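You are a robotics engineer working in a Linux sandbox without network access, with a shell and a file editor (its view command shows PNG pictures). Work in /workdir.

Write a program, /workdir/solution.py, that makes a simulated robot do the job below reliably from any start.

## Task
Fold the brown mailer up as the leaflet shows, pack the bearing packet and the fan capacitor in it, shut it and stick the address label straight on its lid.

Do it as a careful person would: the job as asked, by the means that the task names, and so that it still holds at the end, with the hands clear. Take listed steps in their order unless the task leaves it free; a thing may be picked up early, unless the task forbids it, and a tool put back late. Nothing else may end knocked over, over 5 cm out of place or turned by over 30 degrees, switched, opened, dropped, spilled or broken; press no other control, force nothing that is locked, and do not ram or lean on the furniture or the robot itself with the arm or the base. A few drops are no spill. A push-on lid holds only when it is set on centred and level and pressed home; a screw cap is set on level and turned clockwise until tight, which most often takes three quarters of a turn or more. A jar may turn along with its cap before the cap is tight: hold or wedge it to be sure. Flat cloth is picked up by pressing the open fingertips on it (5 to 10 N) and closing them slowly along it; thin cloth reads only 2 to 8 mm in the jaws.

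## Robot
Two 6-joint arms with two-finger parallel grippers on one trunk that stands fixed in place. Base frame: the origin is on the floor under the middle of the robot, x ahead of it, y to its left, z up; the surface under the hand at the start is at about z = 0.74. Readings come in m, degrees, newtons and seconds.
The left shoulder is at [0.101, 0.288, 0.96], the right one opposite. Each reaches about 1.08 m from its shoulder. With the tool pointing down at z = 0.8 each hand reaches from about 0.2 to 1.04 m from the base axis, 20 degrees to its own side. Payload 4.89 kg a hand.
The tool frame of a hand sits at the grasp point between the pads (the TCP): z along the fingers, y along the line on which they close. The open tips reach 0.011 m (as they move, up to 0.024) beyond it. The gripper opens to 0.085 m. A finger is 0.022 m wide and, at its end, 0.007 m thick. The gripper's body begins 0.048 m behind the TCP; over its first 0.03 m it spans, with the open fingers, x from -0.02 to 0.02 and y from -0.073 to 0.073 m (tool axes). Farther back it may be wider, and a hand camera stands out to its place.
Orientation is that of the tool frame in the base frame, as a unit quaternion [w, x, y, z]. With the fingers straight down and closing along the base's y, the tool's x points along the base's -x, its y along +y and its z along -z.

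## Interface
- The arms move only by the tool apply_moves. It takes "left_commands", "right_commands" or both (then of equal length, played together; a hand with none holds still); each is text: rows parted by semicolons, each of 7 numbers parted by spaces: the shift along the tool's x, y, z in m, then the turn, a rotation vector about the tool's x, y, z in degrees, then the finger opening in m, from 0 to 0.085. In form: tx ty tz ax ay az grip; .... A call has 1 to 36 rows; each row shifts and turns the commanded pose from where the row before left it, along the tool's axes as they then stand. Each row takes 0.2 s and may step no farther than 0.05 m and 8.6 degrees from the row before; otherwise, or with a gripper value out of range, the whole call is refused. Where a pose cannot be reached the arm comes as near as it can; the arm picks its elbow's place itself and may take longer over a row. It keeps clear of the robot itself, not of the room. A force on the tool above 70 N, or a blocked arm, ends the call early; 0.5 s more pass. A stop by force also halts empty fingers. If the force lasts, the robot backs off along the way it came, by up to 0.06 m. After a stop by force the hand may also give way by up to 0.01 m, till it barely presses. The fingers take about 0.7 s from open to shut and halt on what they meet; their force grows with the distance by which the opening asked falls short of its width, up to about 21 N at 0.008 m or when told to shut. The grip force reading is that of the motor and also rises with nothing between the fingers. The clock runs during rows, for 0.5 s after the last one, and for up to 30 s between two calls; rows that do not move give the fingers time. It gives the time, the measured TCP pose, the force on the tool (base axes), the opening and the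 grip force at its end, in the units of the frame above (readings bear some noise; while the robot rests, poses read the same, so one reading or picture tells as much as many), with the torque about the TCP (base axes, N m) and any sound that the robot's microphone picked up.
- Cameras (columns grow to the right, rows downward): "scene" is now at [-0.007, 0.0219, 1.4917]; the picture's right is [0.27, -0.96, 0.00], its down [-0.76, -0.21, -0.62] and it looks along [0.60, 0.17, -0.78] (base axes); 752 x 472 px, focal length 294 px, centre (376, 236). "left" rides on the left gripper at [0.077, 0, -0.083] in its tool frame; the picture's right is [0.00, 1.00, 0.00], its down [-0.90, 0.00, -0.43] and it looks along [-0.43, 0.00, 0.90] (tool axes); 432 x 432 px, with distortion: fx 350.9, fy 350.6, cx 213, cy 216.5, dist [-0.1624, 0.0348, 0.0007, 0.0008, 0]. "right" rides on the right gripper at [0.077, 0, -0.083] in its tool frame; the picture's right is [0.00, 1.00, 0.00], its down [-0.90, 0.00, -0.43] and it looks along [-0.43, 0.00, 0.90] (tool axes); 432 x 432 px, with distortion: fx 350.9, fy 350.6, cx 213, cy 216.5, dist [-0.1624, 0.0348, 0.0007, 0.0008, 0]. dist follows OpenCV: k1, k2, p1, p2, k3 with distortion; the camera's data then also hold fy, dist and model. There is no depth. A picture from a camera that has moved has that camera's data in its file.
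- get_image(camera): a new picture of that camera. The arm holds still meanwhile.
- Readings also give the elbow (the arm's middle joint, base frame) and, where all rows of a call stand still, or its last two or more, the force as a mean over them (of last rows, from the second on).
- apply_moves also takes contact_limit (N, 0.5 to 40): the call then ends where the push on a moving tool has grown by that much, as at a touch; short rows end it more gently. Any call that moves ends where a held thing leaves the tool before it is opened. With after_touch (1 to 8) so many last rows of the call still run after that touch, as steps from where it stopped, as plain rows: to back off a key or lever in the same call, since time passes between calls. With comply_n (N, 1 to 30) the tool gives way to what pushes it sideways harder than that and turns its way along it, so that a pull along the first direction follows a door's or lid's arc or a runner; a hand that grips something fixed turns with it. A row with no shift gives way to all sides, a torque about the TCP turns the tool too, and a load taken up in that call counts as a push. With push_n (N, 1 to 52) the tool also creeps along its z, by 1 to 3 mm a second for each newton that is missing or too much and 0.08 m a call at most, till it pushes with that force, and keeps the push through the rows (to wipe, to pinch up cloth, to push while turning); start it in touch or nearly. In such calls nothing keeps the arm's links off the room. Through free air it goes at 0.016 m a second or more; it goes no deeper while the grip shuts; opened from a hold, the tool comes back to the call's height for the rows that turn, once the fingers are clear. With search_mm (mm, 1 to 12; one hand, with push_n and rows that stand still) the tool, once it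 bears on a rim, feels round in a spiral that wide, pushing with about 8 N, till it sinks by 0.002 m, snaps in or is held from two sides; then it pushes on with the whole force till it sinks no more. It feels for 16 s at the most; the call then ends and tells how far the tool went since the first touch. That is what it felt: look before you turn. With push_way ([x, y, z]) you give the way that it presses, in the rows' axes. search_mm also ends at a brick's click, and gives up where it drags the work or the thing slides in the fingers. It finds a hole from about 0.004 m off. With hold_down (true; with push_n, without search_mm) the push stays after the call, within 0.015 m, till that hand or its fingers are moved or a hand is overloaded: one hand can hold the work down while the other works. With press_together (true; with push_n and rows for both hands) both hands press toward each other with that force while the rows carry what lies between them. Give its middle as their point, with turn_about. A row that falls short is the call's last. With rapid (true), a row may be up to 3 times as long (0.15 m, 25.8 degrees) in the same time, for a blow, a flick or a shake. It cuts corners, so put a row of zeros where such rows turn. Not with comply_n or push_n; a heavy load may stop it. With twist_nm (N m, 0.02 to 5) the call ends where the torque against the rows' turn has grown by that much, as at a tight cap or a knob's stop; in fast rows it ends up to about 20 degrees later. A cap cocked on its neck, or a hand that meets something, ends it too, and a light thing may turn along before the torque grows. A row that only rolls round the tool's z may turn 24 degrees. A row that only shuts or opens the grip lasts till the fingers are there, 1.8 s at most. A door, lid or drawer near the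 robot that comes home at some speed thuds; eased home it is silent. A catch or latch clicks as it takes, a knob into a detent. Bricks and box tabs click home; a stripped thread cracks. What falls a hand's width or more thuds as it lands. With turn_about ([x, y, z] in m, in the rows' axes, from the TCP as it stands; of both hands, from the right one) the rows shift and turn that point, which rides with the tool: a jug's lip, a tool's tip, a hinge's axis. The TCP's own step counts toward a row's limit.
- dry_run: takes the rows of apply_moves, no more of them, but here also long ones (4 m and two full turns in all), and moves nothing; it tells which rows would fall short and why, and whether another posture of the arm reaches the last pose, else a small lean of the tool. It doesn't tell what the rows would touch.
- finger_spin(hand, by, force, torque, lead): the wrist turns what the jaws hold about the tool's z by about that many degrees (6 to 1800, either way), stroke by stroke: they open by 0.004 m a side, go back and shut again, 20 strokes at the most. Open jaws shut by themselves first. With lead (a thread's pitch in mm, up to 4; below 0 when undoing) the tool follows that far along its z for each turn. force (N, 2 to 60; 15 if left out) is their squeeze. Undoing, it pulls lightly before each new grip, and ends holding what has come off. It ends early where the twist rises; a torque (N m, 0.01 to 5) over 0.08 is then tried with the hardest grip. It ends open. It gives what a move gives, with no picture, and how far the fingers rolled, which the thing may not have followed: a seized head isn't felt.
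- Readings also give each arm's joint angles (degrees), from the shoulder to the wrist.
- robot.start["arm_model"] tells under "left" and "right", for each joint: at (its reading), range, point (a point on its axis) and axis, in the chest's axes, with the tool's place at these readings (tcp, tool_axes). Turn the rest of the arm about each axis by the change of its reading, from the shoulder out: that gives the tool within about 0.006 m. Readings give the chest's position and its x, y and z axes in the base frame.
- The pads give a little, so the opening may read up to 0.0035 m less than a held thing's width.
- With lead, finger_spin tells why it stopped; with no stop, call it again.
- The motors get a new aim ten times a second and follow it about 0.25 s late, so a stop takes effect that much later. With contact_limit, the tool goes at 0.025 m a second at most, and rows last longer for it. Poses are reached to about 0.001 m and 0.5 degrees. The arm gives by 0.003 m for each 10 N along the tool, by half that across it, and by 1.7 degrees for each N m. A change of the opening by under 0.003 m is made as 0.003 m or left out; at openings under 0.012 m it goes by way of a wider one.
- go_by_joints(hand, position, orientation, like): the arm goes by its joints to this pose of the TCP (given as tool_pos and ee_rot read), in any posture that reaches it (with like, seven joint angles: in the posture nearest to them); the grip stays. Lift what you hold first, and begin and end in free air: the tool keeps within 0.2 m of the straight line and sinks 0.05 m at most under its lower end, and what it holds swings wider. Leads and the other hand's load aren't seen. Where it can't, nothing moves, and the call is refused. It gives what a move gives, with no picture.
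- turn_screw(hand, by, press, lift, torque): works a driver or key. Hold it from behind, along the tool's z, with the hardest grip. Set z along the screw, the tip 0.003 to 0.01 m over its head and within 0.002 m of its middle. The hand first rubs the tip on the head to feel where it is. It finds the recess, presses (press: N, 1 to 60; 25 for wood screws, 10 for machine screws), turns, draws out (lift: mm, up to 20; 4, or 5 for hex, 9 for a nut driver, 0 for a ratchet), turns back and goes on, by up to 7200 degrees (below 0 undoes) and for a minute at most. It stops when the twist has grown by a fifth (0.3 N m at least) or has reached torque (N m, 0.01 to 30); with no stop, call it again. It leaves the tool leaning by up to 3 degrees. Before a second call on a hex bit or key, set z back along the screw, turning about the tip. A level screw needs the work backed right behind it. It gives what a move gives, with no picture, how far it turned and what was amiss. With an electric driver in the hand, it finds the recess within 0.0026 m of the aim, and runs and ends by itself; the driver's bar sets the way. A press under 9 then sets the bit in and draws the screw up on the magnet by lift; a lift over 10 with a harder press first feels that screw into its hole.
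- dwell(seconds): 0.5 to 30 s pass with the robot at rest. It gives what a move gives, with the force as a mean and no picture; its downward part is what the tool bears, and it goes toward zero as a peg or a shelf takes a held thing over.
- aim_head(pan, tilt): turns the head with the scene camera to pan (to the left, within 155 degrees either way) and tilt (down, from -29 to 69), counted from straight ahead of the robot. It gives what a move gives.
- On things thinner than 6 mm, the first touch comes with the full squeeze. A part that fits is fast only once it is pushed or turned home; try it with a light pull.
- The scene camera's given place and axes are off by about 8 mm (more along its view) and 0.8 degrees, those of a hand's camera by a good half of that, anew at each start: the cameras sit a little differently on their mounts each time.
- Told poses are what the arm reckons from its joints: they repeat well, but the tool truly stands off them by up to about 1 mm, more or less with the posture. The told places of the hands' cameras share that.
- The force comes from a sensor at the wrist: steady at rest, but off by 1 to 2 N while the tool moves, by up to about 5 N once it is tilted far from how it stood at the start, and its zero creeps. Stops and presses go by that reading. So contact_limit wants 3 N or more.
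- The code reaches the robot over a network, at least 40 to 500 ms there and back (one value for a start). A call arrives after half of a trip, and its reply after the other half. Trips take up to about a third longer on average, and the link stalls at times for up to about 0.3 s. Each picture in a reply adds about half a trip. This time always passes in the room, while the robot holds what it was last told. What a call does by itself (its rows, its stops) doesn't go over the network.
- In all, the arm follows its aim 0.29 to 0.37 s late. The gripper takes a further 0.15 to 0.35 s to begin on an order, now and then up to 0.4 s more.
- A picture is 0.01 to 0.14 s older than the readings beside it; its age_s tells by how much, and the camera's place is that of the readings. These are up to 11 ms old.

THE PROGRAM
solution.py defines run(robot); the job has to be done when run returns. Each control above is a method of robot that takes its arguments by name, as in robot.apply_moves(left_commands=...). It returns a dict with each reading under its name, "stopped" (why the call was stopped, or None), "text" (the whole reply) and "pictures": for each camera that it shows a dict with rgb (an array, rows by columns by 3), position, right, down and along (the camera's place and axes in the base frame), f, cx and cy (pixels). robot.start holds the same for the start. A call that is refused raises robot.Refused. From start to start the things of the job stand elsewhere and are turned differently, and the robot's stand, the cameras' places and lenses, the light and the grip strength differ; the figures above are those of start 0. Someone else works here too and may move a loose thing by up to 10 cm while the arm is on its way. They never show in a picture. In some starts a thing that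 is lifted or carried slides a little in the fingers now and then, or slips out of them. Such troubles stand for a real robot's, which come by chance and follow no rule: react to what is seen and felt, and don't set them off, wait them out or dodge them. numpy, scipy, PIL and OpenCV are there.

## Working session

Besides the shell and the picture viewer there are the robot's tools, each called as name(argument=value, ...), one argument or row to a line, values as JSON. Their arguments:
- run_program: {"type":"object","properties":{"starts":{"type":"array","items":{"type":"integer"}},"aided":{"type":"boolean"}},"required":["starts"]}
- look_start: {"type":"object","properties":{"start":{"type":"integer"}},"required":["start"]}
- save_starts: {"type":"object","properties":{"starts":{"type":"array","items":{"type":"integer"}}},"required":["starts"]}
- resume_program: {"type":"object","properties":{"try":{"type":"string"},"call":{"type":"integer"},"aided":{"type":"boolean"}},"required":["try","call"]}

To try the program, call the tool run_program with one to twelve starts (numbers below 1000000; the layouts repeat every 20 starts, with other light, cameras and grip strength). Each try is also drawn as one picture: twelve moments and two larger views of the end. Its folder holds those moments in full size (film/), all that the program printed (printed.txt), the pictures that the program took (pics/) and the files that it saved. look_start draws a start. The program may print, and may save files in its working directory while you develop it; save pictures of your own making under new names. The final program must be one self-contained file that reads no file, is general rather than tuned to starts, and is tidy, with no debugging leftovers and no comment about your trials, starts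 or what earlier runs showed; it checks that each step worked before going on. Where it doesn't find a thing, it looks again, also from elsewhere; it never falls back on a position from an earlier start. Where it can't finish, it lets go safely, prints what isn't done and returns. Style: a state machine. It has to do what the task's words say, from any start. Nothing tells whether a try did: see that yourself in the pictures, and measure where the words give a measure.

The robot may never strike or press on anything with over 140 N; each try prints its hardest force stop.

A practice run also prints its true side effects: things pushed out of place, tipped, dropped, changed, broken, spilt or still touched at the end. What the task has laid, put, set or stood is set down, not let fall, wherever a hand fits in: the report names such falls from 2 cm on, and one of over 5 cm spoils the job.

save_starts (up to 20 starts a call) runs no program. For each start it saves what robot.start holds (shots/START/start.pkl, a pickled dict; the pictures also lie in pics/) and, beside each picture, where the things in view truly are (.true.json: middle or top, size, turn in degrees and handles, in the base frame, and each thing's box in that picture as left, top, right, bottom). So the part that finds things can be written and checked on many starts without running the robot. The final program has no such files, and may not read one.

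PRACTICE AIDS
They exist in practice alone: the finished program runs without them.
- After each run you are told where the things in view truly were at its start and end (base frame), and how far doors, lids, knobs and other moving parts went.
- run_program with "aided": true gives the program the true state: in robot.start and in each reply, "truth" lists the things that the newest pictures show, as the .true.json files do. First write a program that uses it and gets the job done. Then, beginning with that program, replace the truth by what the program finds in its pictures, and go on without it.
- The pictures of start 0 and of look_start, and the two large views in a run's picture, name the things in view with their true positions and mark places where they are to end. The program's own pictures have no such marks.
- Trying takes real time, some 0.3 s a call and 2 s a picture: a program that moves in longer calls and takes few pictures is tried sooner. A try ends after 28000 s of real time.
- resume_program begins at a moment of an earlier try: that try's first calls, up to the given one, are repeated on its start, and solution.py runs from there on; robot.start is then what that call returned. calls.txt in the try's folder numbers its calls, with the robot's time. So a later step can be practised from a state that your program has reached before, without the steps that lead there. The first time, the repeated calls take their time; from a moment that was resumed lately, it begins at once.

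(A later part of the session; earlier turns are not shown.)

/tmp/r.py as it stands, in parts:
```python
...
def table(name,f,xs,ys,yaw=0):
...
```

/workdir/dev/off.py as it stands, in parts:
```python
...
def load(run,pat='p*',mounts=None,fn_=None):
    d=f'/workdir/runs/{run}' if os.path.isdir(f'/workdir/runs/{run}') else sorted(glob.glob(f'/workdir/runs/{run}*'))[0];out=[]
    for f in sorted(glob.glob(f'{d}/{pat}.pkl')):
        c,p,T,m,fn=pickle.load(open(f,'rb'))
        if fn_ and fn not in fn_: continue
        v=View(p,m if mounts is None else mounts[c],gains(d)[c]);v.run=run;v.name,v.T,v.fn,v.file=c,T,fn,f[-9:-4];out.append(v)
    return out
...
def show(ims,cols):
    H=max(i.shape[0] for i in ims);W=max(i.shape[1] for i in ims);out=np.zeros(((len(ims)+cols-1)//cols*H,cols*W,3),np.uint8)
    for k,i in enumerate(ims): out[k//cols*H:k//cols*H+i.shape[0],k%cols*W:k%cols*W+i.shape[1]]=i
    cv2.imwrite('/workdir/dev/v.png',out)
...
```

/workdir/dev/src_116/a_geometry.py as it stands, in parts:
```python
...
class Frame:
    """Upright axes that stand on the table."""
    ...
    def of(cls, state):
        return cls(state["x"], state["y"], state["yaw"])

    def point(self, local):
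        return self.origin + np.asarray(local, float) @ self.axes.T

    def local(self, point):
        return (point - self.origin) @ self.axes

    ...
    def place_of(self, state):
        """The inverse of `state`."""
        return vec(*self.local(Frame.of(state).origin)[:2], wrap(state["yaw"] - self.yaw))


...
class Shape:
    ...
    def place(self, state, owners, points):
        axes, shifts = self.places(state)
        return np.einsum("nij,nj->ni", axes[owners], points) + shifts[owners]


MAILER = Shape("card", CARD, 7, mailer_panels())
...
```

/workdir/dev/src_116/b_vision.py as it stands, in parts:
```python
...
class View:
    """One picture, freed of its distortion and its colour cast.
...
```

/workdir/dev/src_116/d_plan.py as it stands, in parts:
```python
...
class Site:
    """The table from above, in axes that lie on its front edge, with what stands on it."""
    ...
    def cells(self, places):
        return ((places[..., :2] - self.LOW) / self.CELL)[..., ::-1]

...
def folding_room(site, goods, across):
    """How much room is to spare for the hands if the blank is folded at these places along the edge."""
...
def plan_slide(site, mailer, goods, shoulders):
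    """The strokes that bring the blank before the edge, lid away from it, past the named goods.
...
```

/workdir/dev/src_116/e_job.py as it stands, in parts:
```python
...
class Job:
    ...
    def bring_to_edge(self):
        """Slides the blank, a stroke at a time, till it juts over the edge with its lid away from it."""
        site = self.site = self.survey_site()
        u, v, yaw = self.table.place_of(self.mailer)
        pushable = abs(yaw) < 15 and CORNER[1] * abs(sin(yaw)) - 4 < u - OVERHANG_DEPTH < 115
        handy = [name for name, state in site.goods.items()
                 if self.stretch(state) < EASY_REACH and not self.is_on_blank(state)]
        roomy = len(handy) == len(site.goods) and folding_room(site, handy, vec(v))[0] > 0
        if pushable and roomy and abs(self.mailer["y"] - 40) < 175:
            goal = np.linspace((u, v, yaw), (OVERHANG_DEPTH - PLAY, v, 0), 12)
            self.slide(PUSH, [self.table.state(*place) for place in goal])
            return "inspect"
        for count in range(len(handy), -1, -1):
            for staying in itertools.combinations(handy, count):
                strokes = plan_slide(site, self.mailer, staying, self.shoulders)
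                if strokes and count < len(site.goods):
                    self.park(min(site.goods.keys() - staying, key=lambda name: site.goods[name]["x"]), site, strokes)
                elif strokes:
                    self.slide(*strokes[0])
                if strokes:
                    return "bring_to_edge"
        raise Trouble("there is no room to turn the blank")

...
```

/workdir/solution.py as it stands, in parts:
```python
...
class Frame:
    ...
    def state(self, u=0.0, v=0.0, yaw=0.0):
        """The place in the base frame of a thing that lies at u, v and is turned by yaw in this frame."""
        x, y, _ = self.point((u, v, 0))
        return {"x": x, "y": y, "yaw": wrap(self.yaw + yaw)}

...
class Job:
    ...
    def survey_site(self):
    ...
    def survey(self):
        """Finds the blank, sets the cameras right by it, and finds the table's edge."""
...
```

View /workdir/dev/v.png

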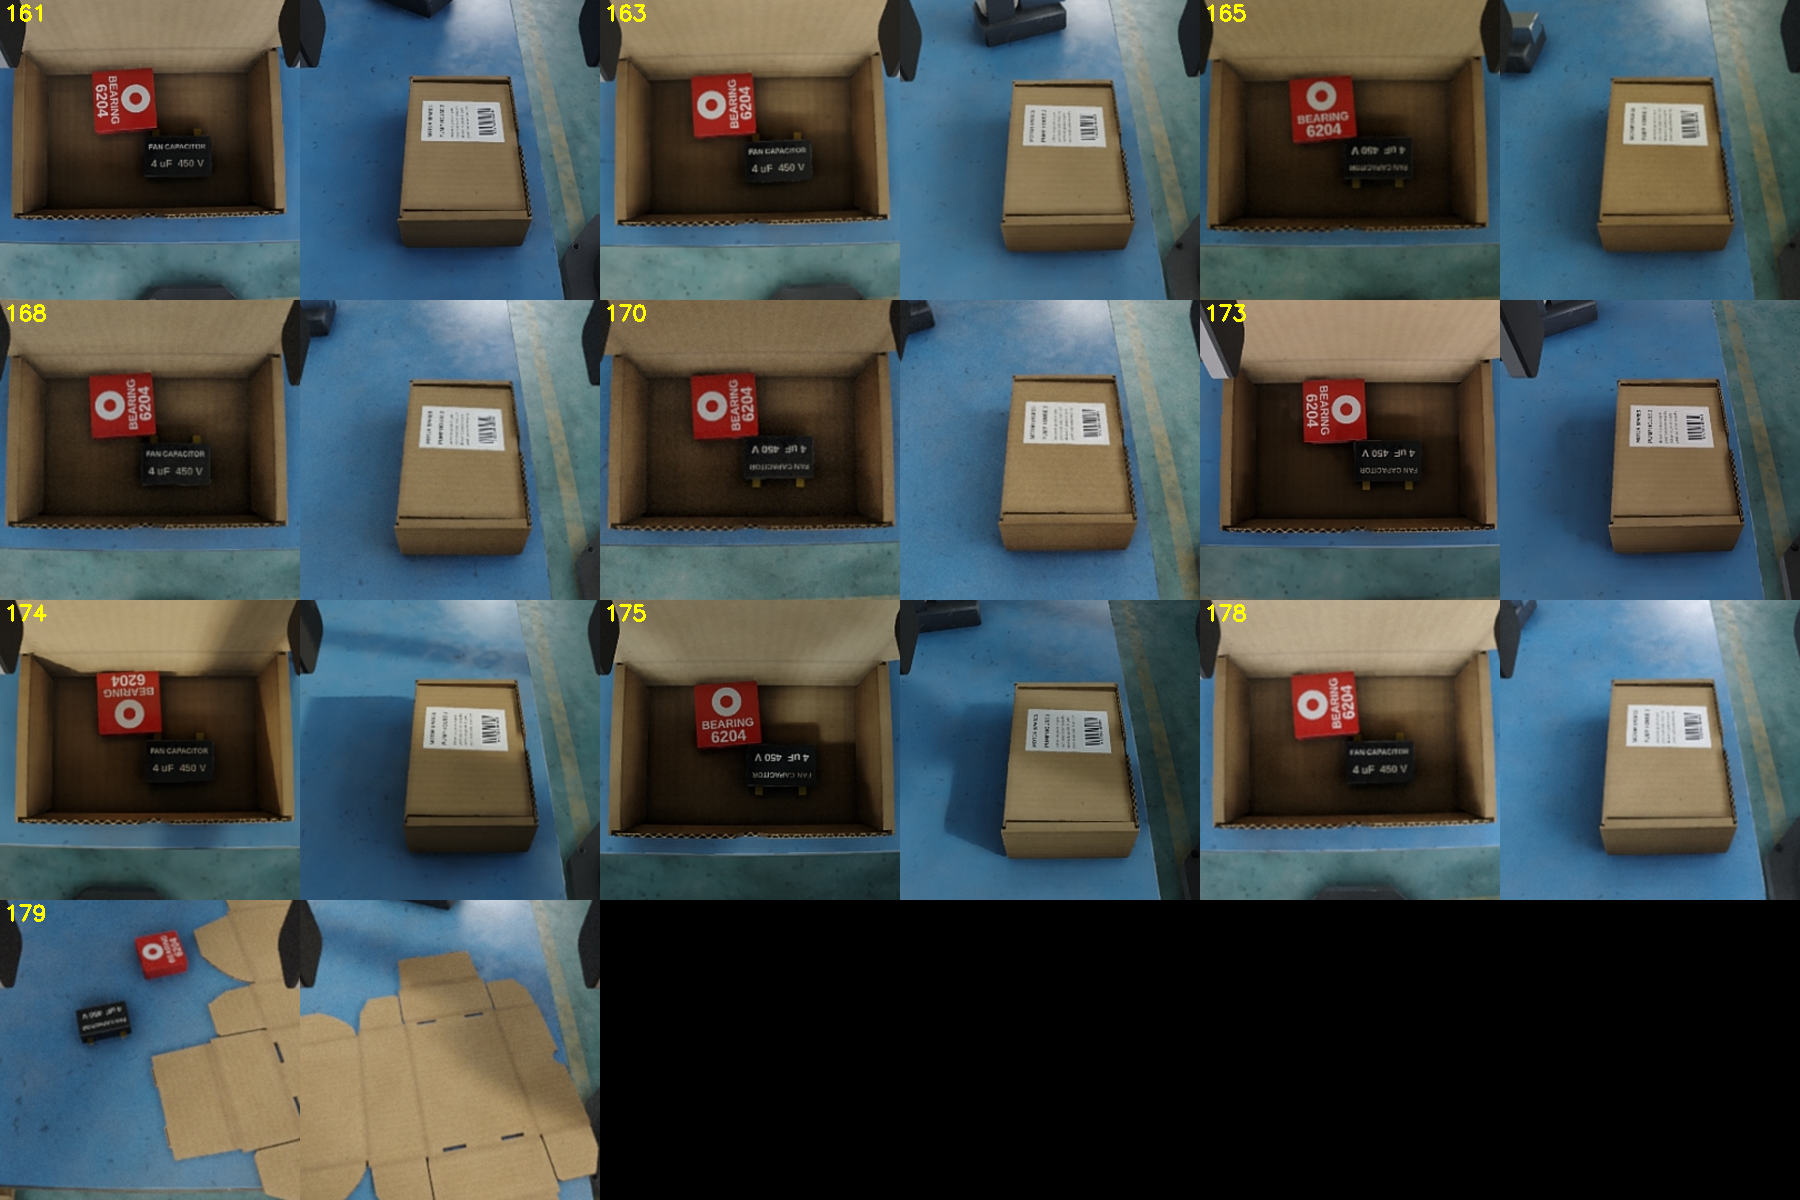

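```bash
cd /workdir; sed -n 1,175p dev/src/d_plan.py
```

```text
# ---------------------------------------------------------------- planning on the table

OVERHANG_DEPTH, BOX_DEPTH = 23.0, 85.0
EASY_REACH = 760.0
BALANCE = 55.0
PLAY = 1.5
CORNER = vec(HALF_DEPTH + PAD_HALF_WIDTH + PLAY, EAR_END + PAD + PLAY, 0)

# Two fingertips in opposite inner corners of the blank cage it. `corners` holds the left
# and the right hand's corner, `easy` the blank's yaw at which the hands stand side by side.
Cage = namedtuple("Cage", "corners easy")
CAGES = [Cage({side: CORNER * (side * along, side * across, 0) for side in SIDES}, easy)
         for along, across, easy in ((-1, 1, -25), (1, 1, 25), (1, -1, 155), (-1, -1, 205))]
PUSH = Cage({side: CORNER * (1, side, 0) for side in SIDES}, 0)


class Site:
    """The table from above, in axes that lie on its front edge, with what stands on it."""

    CELL = 4.0
    LOW, HIGH = vec(-300, -900), vec(800, 900)

    def __init__(self, frame, views, mailer, goods):
        self.frame, self.goods = frame, goods
        u, v = np.meshgrid(*(np.arange(low, high, self.CELL) for low, high in zip(self.LOW, self.HIGH)), indexing="ij")
        points = frame.point(np.stack([u, v, 0 * u], axis=-1))
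        free = u < 20
        for view in views:
            covered = view.silhouette(MAILER, mailer)
            near = cv2.dilate(covered, np.ones((5, 5), np.uint8)) > 0
            table = view.colours["ground"].inside | (covered > 0) | near & view.colours["card"].inside
            free |= view.sample(table, view.project(points)) > 0.5
        for state in goods.values():
            free |= np.linalg.norm(points - Frame.of(state).origin, axis=-1) < 60
        self.standing = cv2.morphologyEx((~free).astype(np.uint8), cv2.MORPH_OPEN, np.ones((5, 5), np.uint8))

    def islands(self):
        """The front ends of the small things that stand by themselves."""
        count, numbers = cv2.connectedComponents(self.standing)
        islands = [self.LOW + self.CELL * np.argwhere(numbers == number) for number in range(1, count)]
        return [self.frame.state(*island[island[:, 0] < island[:, 0].min() + 60].mean(axis=0))
                for island in islands if 50 ** 2 < len(island) * self.CELL ** 2 < 260 ** 2]

    def cells(self, places):
        return ((places[..., :2] - self.LOW) / self.CELL)[..., ::-1]

    def room(self, standing=True, goods=()):
        """A function that tells how far places are from the standing things and the named goods."""
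        taken = self.standing * np.uint8(standing)
        for name in goods:
            corners = Frame.of(self.goods[name]).point([(u, v, 0) for u, v in GOODS[name].footprint])
            cv2.fillConvexPoly(taken, np.round(16 * self.cells(self.frame.local(corners))).astype(np.int32), 1, shift=4)
        distance = self.CELL * np.minimum(cv2.distanceTransform(1 - taken, cv2.DIST_L2, 5), 100)
        return lambda places: View.sample(distance, self.cells(places))


def folding_room(site, goods, across):
    """How much room is to spare for the hands if the blank is folded at these places along the edge."""
    def least(room, *zones):
        zone = np.vstack([grid(length / 2, width, 10) + (length / 2, 0) for length, width in zones])
        return room(zone + np.column_stack([0 * across, across])[:, None]).min(axis=1)

    return np.minimum(least(site.room(), (220, 340), (340, 150)),
                      least(site.room(False, goods), (300, 240), (340, 150)))


def plan_slide(site, mailer, goods, shoulders):
    """The strokes that bring the blank before the edge, lid away from it, past the named goods.

    Each stroke is a cage and a list of the blank's states. None if there is no way.
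    """
    step, turn, regrip = 12.0, 6.0, 400.0
    start = site.frame.place_of(Frame.of(mailer).state(BALANCE))
    u = start[0] + step * np.arange(min(0, np.ceil((45 - start[0]) / step)), max(1, (330 - start[0]) / step))
    v = start[1] + step * np.arange(-35, 36)
    yaws = start[2] + np.arange(0, 360, turn)
    middles = np.stack(np.meshgrid(u, v, indexing="ij"), axis=-1).reshape(-1, 1, 2)
    first = np.linalg.norm(middles[:, 0] - start[:2], axis=1).argmin()

    def placed(points, yaw):
        return middles + ((points - BALANCE * ALONG) @ rotation(UP * yaw).T)[:, :2]

    anything, standing = site.room(True, goods), site.room()
    gaps = np.array([anything(placed(MAILER.points[::3], yaw)).min(axis=1) for yaw in yaws])
    blank_cost = np.where(gaps >= min(10, gaps[0, first] - 1), 1 + (np.maximum(35 - gaps, 0) / 10) ** 2, np.inf)
    costs = np.full((len(CAGES), *gaps.shape), np.inf)
    for (index, cage), (layer, yaw) in itertools.product(enumerate(CAGES), enumerate(yaws)):
        if abs(wrap(yaw - cage.easy)) <= 74:
            fingers = placed(np.array([cage.corners[side] for side in SIDES]), yaw)
            stretch = np.linalg.norm(fingers - [site.frame.local(shoulders[side])[:2] for side in SIDES], axis=-1)
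            fits = (anything(fingers) > 20) & (standing(fingers) > 65) & (stretch < 880)
            crowding = (np.maximum(110 - standing(fingers).min(axis=1), 0) / 20) ** 2
            overhang = 20 * np.maximum(6 - fingers[..., 0].min(axis=1), 0)
            costs[index, layer] = np.where(fits.all(axis=1), blank_cost[layer] + crowding + overhang, np.inf)
    costs = costs.reshape(len(CAGES), len(yaws), len(u), len(v))
    costs[:, :, [0, -1]] = np.where(np.isclose(u[[0, -1], None], start[0]), costs[:, :, [0, -1]], np.inf)

    nodes = np.arange(costs.size).reshape(costs.shape)
    usable = np.flatnonzero(np.isfinite(costs))
    where = np.array(np.unravel_index(usable, costs.shape))
    moves = [((0, *move), np.linalg.norm(move * vec(20, step, step)), 0)
             for move in itertools.product((-1, 0, 1), repeat=3) if any(move)]
    moves += [((change, 0, 0, 0), 0, regrip) for change in range(1, len(CAGES))]
    links = []
    for move, length, extra in moves:
        targets = np.ravel_multi_index(where + np.array(move)[:, None], costs.shape, ("wrap", "wrap", "clip", "clip"))
        keep = np.isfinite(costs.flat[targets])
        links.append((usable[keep], targets[keep], length * costs.flat[targets[keep]] + extra))
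    sources, targets, weights = (np.concatenate(column) for column in zip(*links))
    graph = coo_matrix((weights, (sources, targets)), shape=(costs.size, costs.size)).tocsr()
    totals, before, _ = dijkstra(graph, indices=nodes.reshape(len(CAGES), len(yaws), -1)[:, 0, first],
                                 return_predecessors=True, min_only=True)

    base_y = site.frame.point(np.column_stack([0 * v, v, 0 * v]))[:, 1]
    spare = folding_room(site, goods, v)
    place_cost = np.where((spare > 8) & (np.abs(base_y - 40) < 160),
                          ((base_y - 20) / 4) ** 2 + 20 * np.maximum(30 - spare, 0), np.inf)
    staged = (np.abs(wrap(yaws)) <= turn / 2)[:, None, None] & (np.abs(u - 160) <= 20)[:, None]
    totals = np.where(staged, totals.reshape(costs.shape) + place_cost, np.inf)
    if not np.isfinite(totals.min()):
        return None
    path = [totals.argmin()]
    while before[path[-1]] >= 0:
        path.append(before[path[-1]])
    strokes = []
    for index, group in itertools.groupby(zip(*np.unravel_index(path[::-1], costs.shape)), key=lambda node: node[0]):
        states = [Frame.of(site.frame.state(u[row], v[column], yaws[layer])).state(-BALANCE)
                  for _, layer, row, column in group]
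        strokes.append((CAGES[index], states))
    return strokes


def plan_parking(site, name, strokes, shoulder):
    """The nearest place for a good that is clear of the blank's way and of the folding."""
    places = grid(180, 800, 15) + (240, 0)
    way = np.vstack([MAILER.place(state, MAILER.owners, MAILER.points)[::6]
                     for _, states in strokes for state in states])
    last = site.frame.place_of(strokes[-1][1][-1])
    way = np.vstack([site.frame.local(way)[:, :2], grid(160, 250, 20) + (160, last[1])])
    from_way = np.linalg.norm(places[:, None] - way, axis=-1).min(axis=1)
    from_others = site.room(True, [other for other in site.goods if other != name])(places[None])[0]
    stretch = np.linalg.norm(places - site.frame.local(shoulder)[:2], axis=1)
    cost = np.linalg.norm(places - site.frame.place_of(site.goods[name])[:2], axis=1)
    cost += 10 * np.maximum(95 - from_others, 0) + 10 * np.maximum(90 - from_way, 0)
    cost[(from_way < 55) | (from_others < 55) | (stretch > EASY_REACH - 60) | (stretch < 400)] = np.inf
    if not np.isfinite(cost.min()):
        raise Trouble(f"there is no free place for the {name}")
    return places[cost.argmin()]


def plan_station(site, label, side):
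    """The place for the packed box: in easy reach, and clear of the hand that fetches the label."""
    places = grid(90, 300, 10) + (BOX_DEPTH + 90, 0)
    zone = grid(115, 150, 10) + (45, 0)
    spare = site.room()(zone + places[:, None]).min(axis=1)
    approach = site.frame.local(Frame.of(label).point(np.linspace(-200 * ALONG, 0 * ALONG, 20)))[:, :2]
    outside = np.maximum(np.abs(approach - places[:, None]) - (HALF_DEPTH, HALF_WIDTH), 0)
    from_approach = np.linalg.norm(outside, axis=-1).min(axis=1)
    x, y, _ = site.frame.point(np.column_stack([places, np.zeros(len(places))])).T
    cost = np.hypot(2 * (x - 550), y + side * 90)
    cost += 10 * np.maximum(20 - spare, 0) + 10 * np.maximum(70 - from_approach, 0)
    return site.frame.state(*places[cost.argmin()])
```

```bash
cd /workdir; ls runs/117_start179/pics | grep png | head -24 | tr '\n' ' '; cat > dev/x0.py <<'E'
def experiment(j):
    j.survey();s=j.survey_site()
    pickle.dump((j.mounts,j.gains,j.table.state(),j.mailer,j.goods,j.shoulders,j.label),open('site.pk','wb'))
E
cat dev/src/*.py dev/hook.py dev/x0.py > solution.py
```

```text
000_left.png 000_right.png 000_scene.png 002_scene.png 004_left.png 006_right.png 008_left.png 009_right.png 012_left.png 013_right.png 016_scene.png 017_left.png 018_right.png 020_right.png 023_scene.png 024_left.png 025_right.png 036_scene.png 037_left.png 038_right.png 041_scene.png 042_left.png 043_right.png 054_scene.png 
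```

run_program(
  starts=[179],
  aided=true,
)

```text
start 179: the program ran to its end; ended at 34 s after 21 calls; force stops 0; side effects: none; picture: runs/118_start179/film.png
truly, at the start (base frame, m): brown mailer middle [0.581, 0.209, 0.741], turned -78.0 degrees; bearing packet middle [0.721, 0.434, 0.749], turned 15.0 degrees; brown mailer inside top [0.585, 0.209, 0.743], turned -78.0 degrees; fan capacitor middle [0.624, 0.496, 0.749], turned 103.0 degrees; address label middle [0.598, -0.19, 0.81], turned -113.0 degrees; brown mailer left inner wall middle [0.54, 0.403, 0.741], turned to 0.0 degrees (shut 90.0, open 0.0); brown mailer right inner wall middle [0.622, 0.014, 0.741], turned to 0.0 degrees (shut 90.0, open 0.0); brown mailer right wall top middle [0.615, 0.047, 0.741], turned to 0.0 degrees (shut 90.0, open 0.0); brown mailer left wall top middle [0.547, 0.37, 0.741], turned to 0.0 degrees (shut 90.0, open 0.0); brown mailer right front ear middle [0.517, 0.07, 0.741], turned to -0.0 degrees (shut 90.0, open 0.0); brown mailer right outer wall middle [0.608, 0.081, 0.741], turned to 0.0 degrees (shut 90.0, open 0.0); brown mailer left outer wall middle [0.554, 0.336, 0.741], turned to 0.0 degrees (shut 90.0, open 0.0); brown mailer left front ear middle [0.466, 0.309, 0.741], turned to -0.0 degrees (shut 90.0, open 0.0); brown mailer left back ear middle [0.645, 0.347, 0.741], turned to 0.0 degrees (shut 90.0, open 0.0); brown mailer right back ear middle [0.696, 0.108, 0.741], turned to 0.0 degrees (shut 90.0, open 0.0); label feeder middle [0.648, -0.211, 0.792], turned -113.0 degrees
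truly, at the end (base frame, m): brown mailer middle [0.581, 0.209, 0.741], turned -78.0 degrees; bearing packet middle [0.721, 0.434, 0.749], turned 15.0 degrees; brown mailer inside top [0.585, 0.209, 0.743], turned -78.0 degrees; fan capacitor middle [0.624, 0.496, 0.749], turned 103.0 degrees; address label middle [0.598, -0.19, 0.81], turned -113.0 degrees; brown mailer left inner wall middle [0.54, 0.403, 0.741], turned to 0.0 degrees (shut 90.0, open 0.0); brown mailer left wall top middle [0.547, 0.37, 0.741], turned to 0.0 degrees (shut 90.0, open 0.0); brown mailer left outer wall middle [0.554, 0.336, 0.741], turned to 0.0 degrees (shut 90.0, open 0.0); brown mailer left front ear middle [0.466, 0.309, 0.741], turned to -0.0 degrees (shut 90.0, open 0.0); brown mailer left back ear middle [0.645, 0.347, 0.741], turned to 0.0 degrees (shut 90.0, open 0.0); brown mailer left lid wing middle [0.74, 0.355, 0.741], turned to 0.0 degrees (shut 90.0, open 0.0); label feeder middle [0.648, -0.211, 0.792], turned -113.0 degrees; brown mailer front wall middle [0.49, 0.189, 0.741], turned to 0.0 degrees (shut 90.0, open 0.0)
truly, parts that move: brown mailer left inner wall turns from 90 (shut) to 0 (open) degrees: 0 at the start, 0 to 0 on the way, 0 at the end; brown mailer right inner wall turns from 90 (shut) to 0 (open) degrees: 0 at the start, 0 to 0 on the way, 0 at the end; brown mailer right wall top turns from 90 (shut) to 0 (open) degrees: 0 at the start, 0 to 0 on the way, 0 at the end; brown mailer left wall top turns from 90 (shut) to 0 (open) degrees: 0 at the start, 0 to 0 on the way, 0 at the end; brown mailer right front ear turns from 90 (shut) to 0 (open) degrees: -0 at the start, -0 to -0 on the way, -0 at the end; brown mailer right outer wall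 turns from 90 (shut) to 0 (open) degrees: 0 at the start, 0 to 0 on the way, 0 at the end; brown mailer left outer wall turns from 90 (shut) to 0 (open) degrees: 0 at the start, 0 to 0 on the way, 0 at the end; brown mailer left front ear turns from 90 (shut) to 0 (open) degrees: -0 at the start, -0 to -0 on the way, -0 at the end
```

```bash
cd /workdir; cp dev/clean_116.py solution.py; grep SEEN runs/118_start179/log.txt; ls runs/118_start179 | tr '\n' ' '
```

```text
   SEEN agree=0.98 depth=127.2 y=208 yaw=11.8 err -2.3,-0.7,-0.2 
   SEEN find_label address label 596.0,-189.2,-23.4 err -2.0,0.8,-0.4
   SEEN agree=0.99 depth=127.1 y=208 yaw=11.8 err -2.4,-0.7,-0.2 
calls.txt film film.png log.txt p0002.pkl p0002.png p0004.pkl p0004.png p0005.pkl p0005.png p0007.pkl p0007.png p0008.pkl p0008.png p0010.pkl p0010.png p0011.pkl p0011.png p0013.pkl p0013.png p0014.pkl p0014.png p0015.pkl p0015.png p0017.pkl p0017.png p0019.pkl p0019.png p0020.pkl p0020.png p0021.pkl p0021.png pics printed.txt site.pk solution.py state_0000_survey.pk texts.txt 
```

```bash
cd /workdir; cat > dev/site179.py <<'E'
exec(open('/workdir/dev/off.py').read())
mounts,gains_,table,mailer,goods,sh,label=pickle.load(open('/workdir/runs/118_start179/site.pk','rb'))
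table=Frame.of(table);V=[]
for n in ('016_scene','017_left','018_right'):
    pass
for n in ('023_scene','024_left','025_right'):
    p=json.load(open(f'/workdir/runs/117_start179/pics/{n}.json'));p['rgb']=cv2.imread(f'/workdir/runs/117_start179/pics/{n}.png')[:,:,::-1]
    c=n.split('_')[1];V.append(View(p,mounts[c],gains_[c]))
site=Site(table,V,mailer,goods)
if __name__=='__main__':
    v=np.arange(-200,100,10.)
    print('table',table.state(),'mailer',table.place_of(mailer))
    print('y',table.point(np.column_stack([0*v,v,0*v]))[:,1]);print('spare',folding_room(site,[],v))
    print('plan',plan_slide(site,mailer,(),sh) is not None)
    im=cv2.cvtColor(255*site.standing,cv2.COLOR_GRAY2BGR)//2
    for q in site.cells(table.local(MAILER.place(mailer,MAILER.owners,MAILER.points))): cv2.circle(im,tuple(int(k) for k in q),0,(0,255,255),-1)
    im=cv2.resize(im[::-1,::-1][:215],None,fx=2,fy=2,interpolation=0)
    show([V[0].rgb.clip(0,255).astype(np.uint8)[:,:,::-1],im],2)
E
python3 dev/site179.py
```

```text
table {'x': np.float64(451.5539142603901), 'y': np.float64(218.37230798891258), 'yaw': np.float64(-0.18459009045187713)} mailer [127.1  -9.7  11.9]
y [ 18.4  28.4  38.4  48.4  58.4  68.4  78.4  88.4  98.4 108.4 118.4 128.4 138.4 148.4 158.4 168.4 178.4 188.4 198.4 208.4 218.4 228.4 238.4 248.4 258.4 268.4 278.4 288.4
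 298.4 308.4]
spare [ 0.  0.  0.  0.  0.  0.  0.  0.  0.  0.  0.  0.  0.  0.  0.  0.  0.  0.  8. 18. 28. 38. 48. 58. 68. 58. 48. 38. 28. 18.]
plan False
```

View /workdir/dev/v.png

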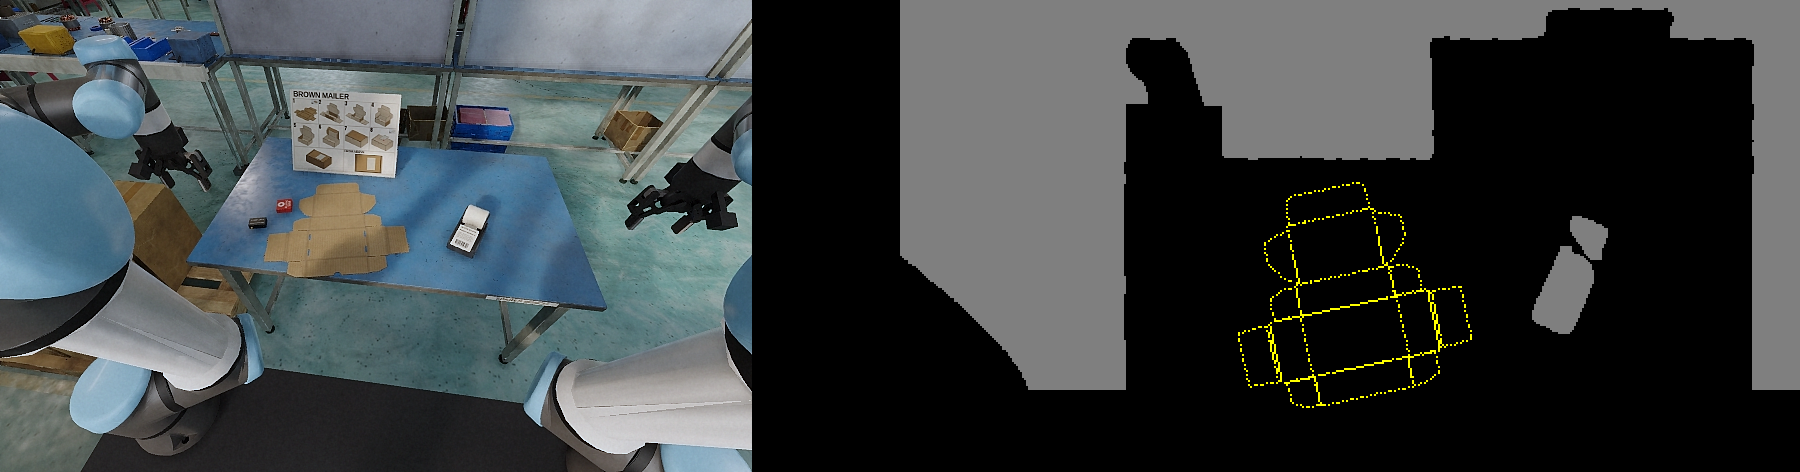

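```bash
cd /workdir; sed -i 's/(np.abs(base_y - 40) < 160)/(np.abs(base_y - 40) < 185)/' dev/src/d_plan.py; sed -i 's/abs(self.mailer\["y"\] - 40) < 175/abs(self.mailer["y"] - 40) < 195/' dev/src/e_job.py; diff -r dev/src dev/src_116; cat >> dev/site179.py <<'E'
    for st in (('bearing packet','fan capacitor'),('bearing packet',),('fan capacitor',),()):
        p=plan_slide(site,mailer,st,sh);print(st,p and [(len(s),{k:round(float(x)) for k,x in s[-1].items()}) for c,s in p])
E
python3 dev/site179.py | tail -4; dev/mk clean; cp solution.py dev/clean_119.py; cp -r dev/src dev/src_119
```

```text
diff -r dev/src/d_plan.py dev/src_116/d_plan.py
118c118
<     place_cost = np.where((spare > 8) & (np.abs(base_y - 40) < 185),
---
>     place_cost = np.where((spare > 8) & (np.abs(base_y - 40) < 160),
diff -r dev/src/e_job.py dev/src_116/e_job.py
316c316
<         if pushable and roomy and abs(self.mailer["y"] - 40) < 195:
---
>         if pushable and roomy and abs(self.mailer["y"] - 40) < 175:
('bearing packet', 'fan capacitor') None
('bearing packet',) None
('fan capacitor',) [(3, {'x': 565, 'y': 208, 'yaw': 0})]
() [(3, {'x': 565, 'y': 208, 'yaw': 0})]
```

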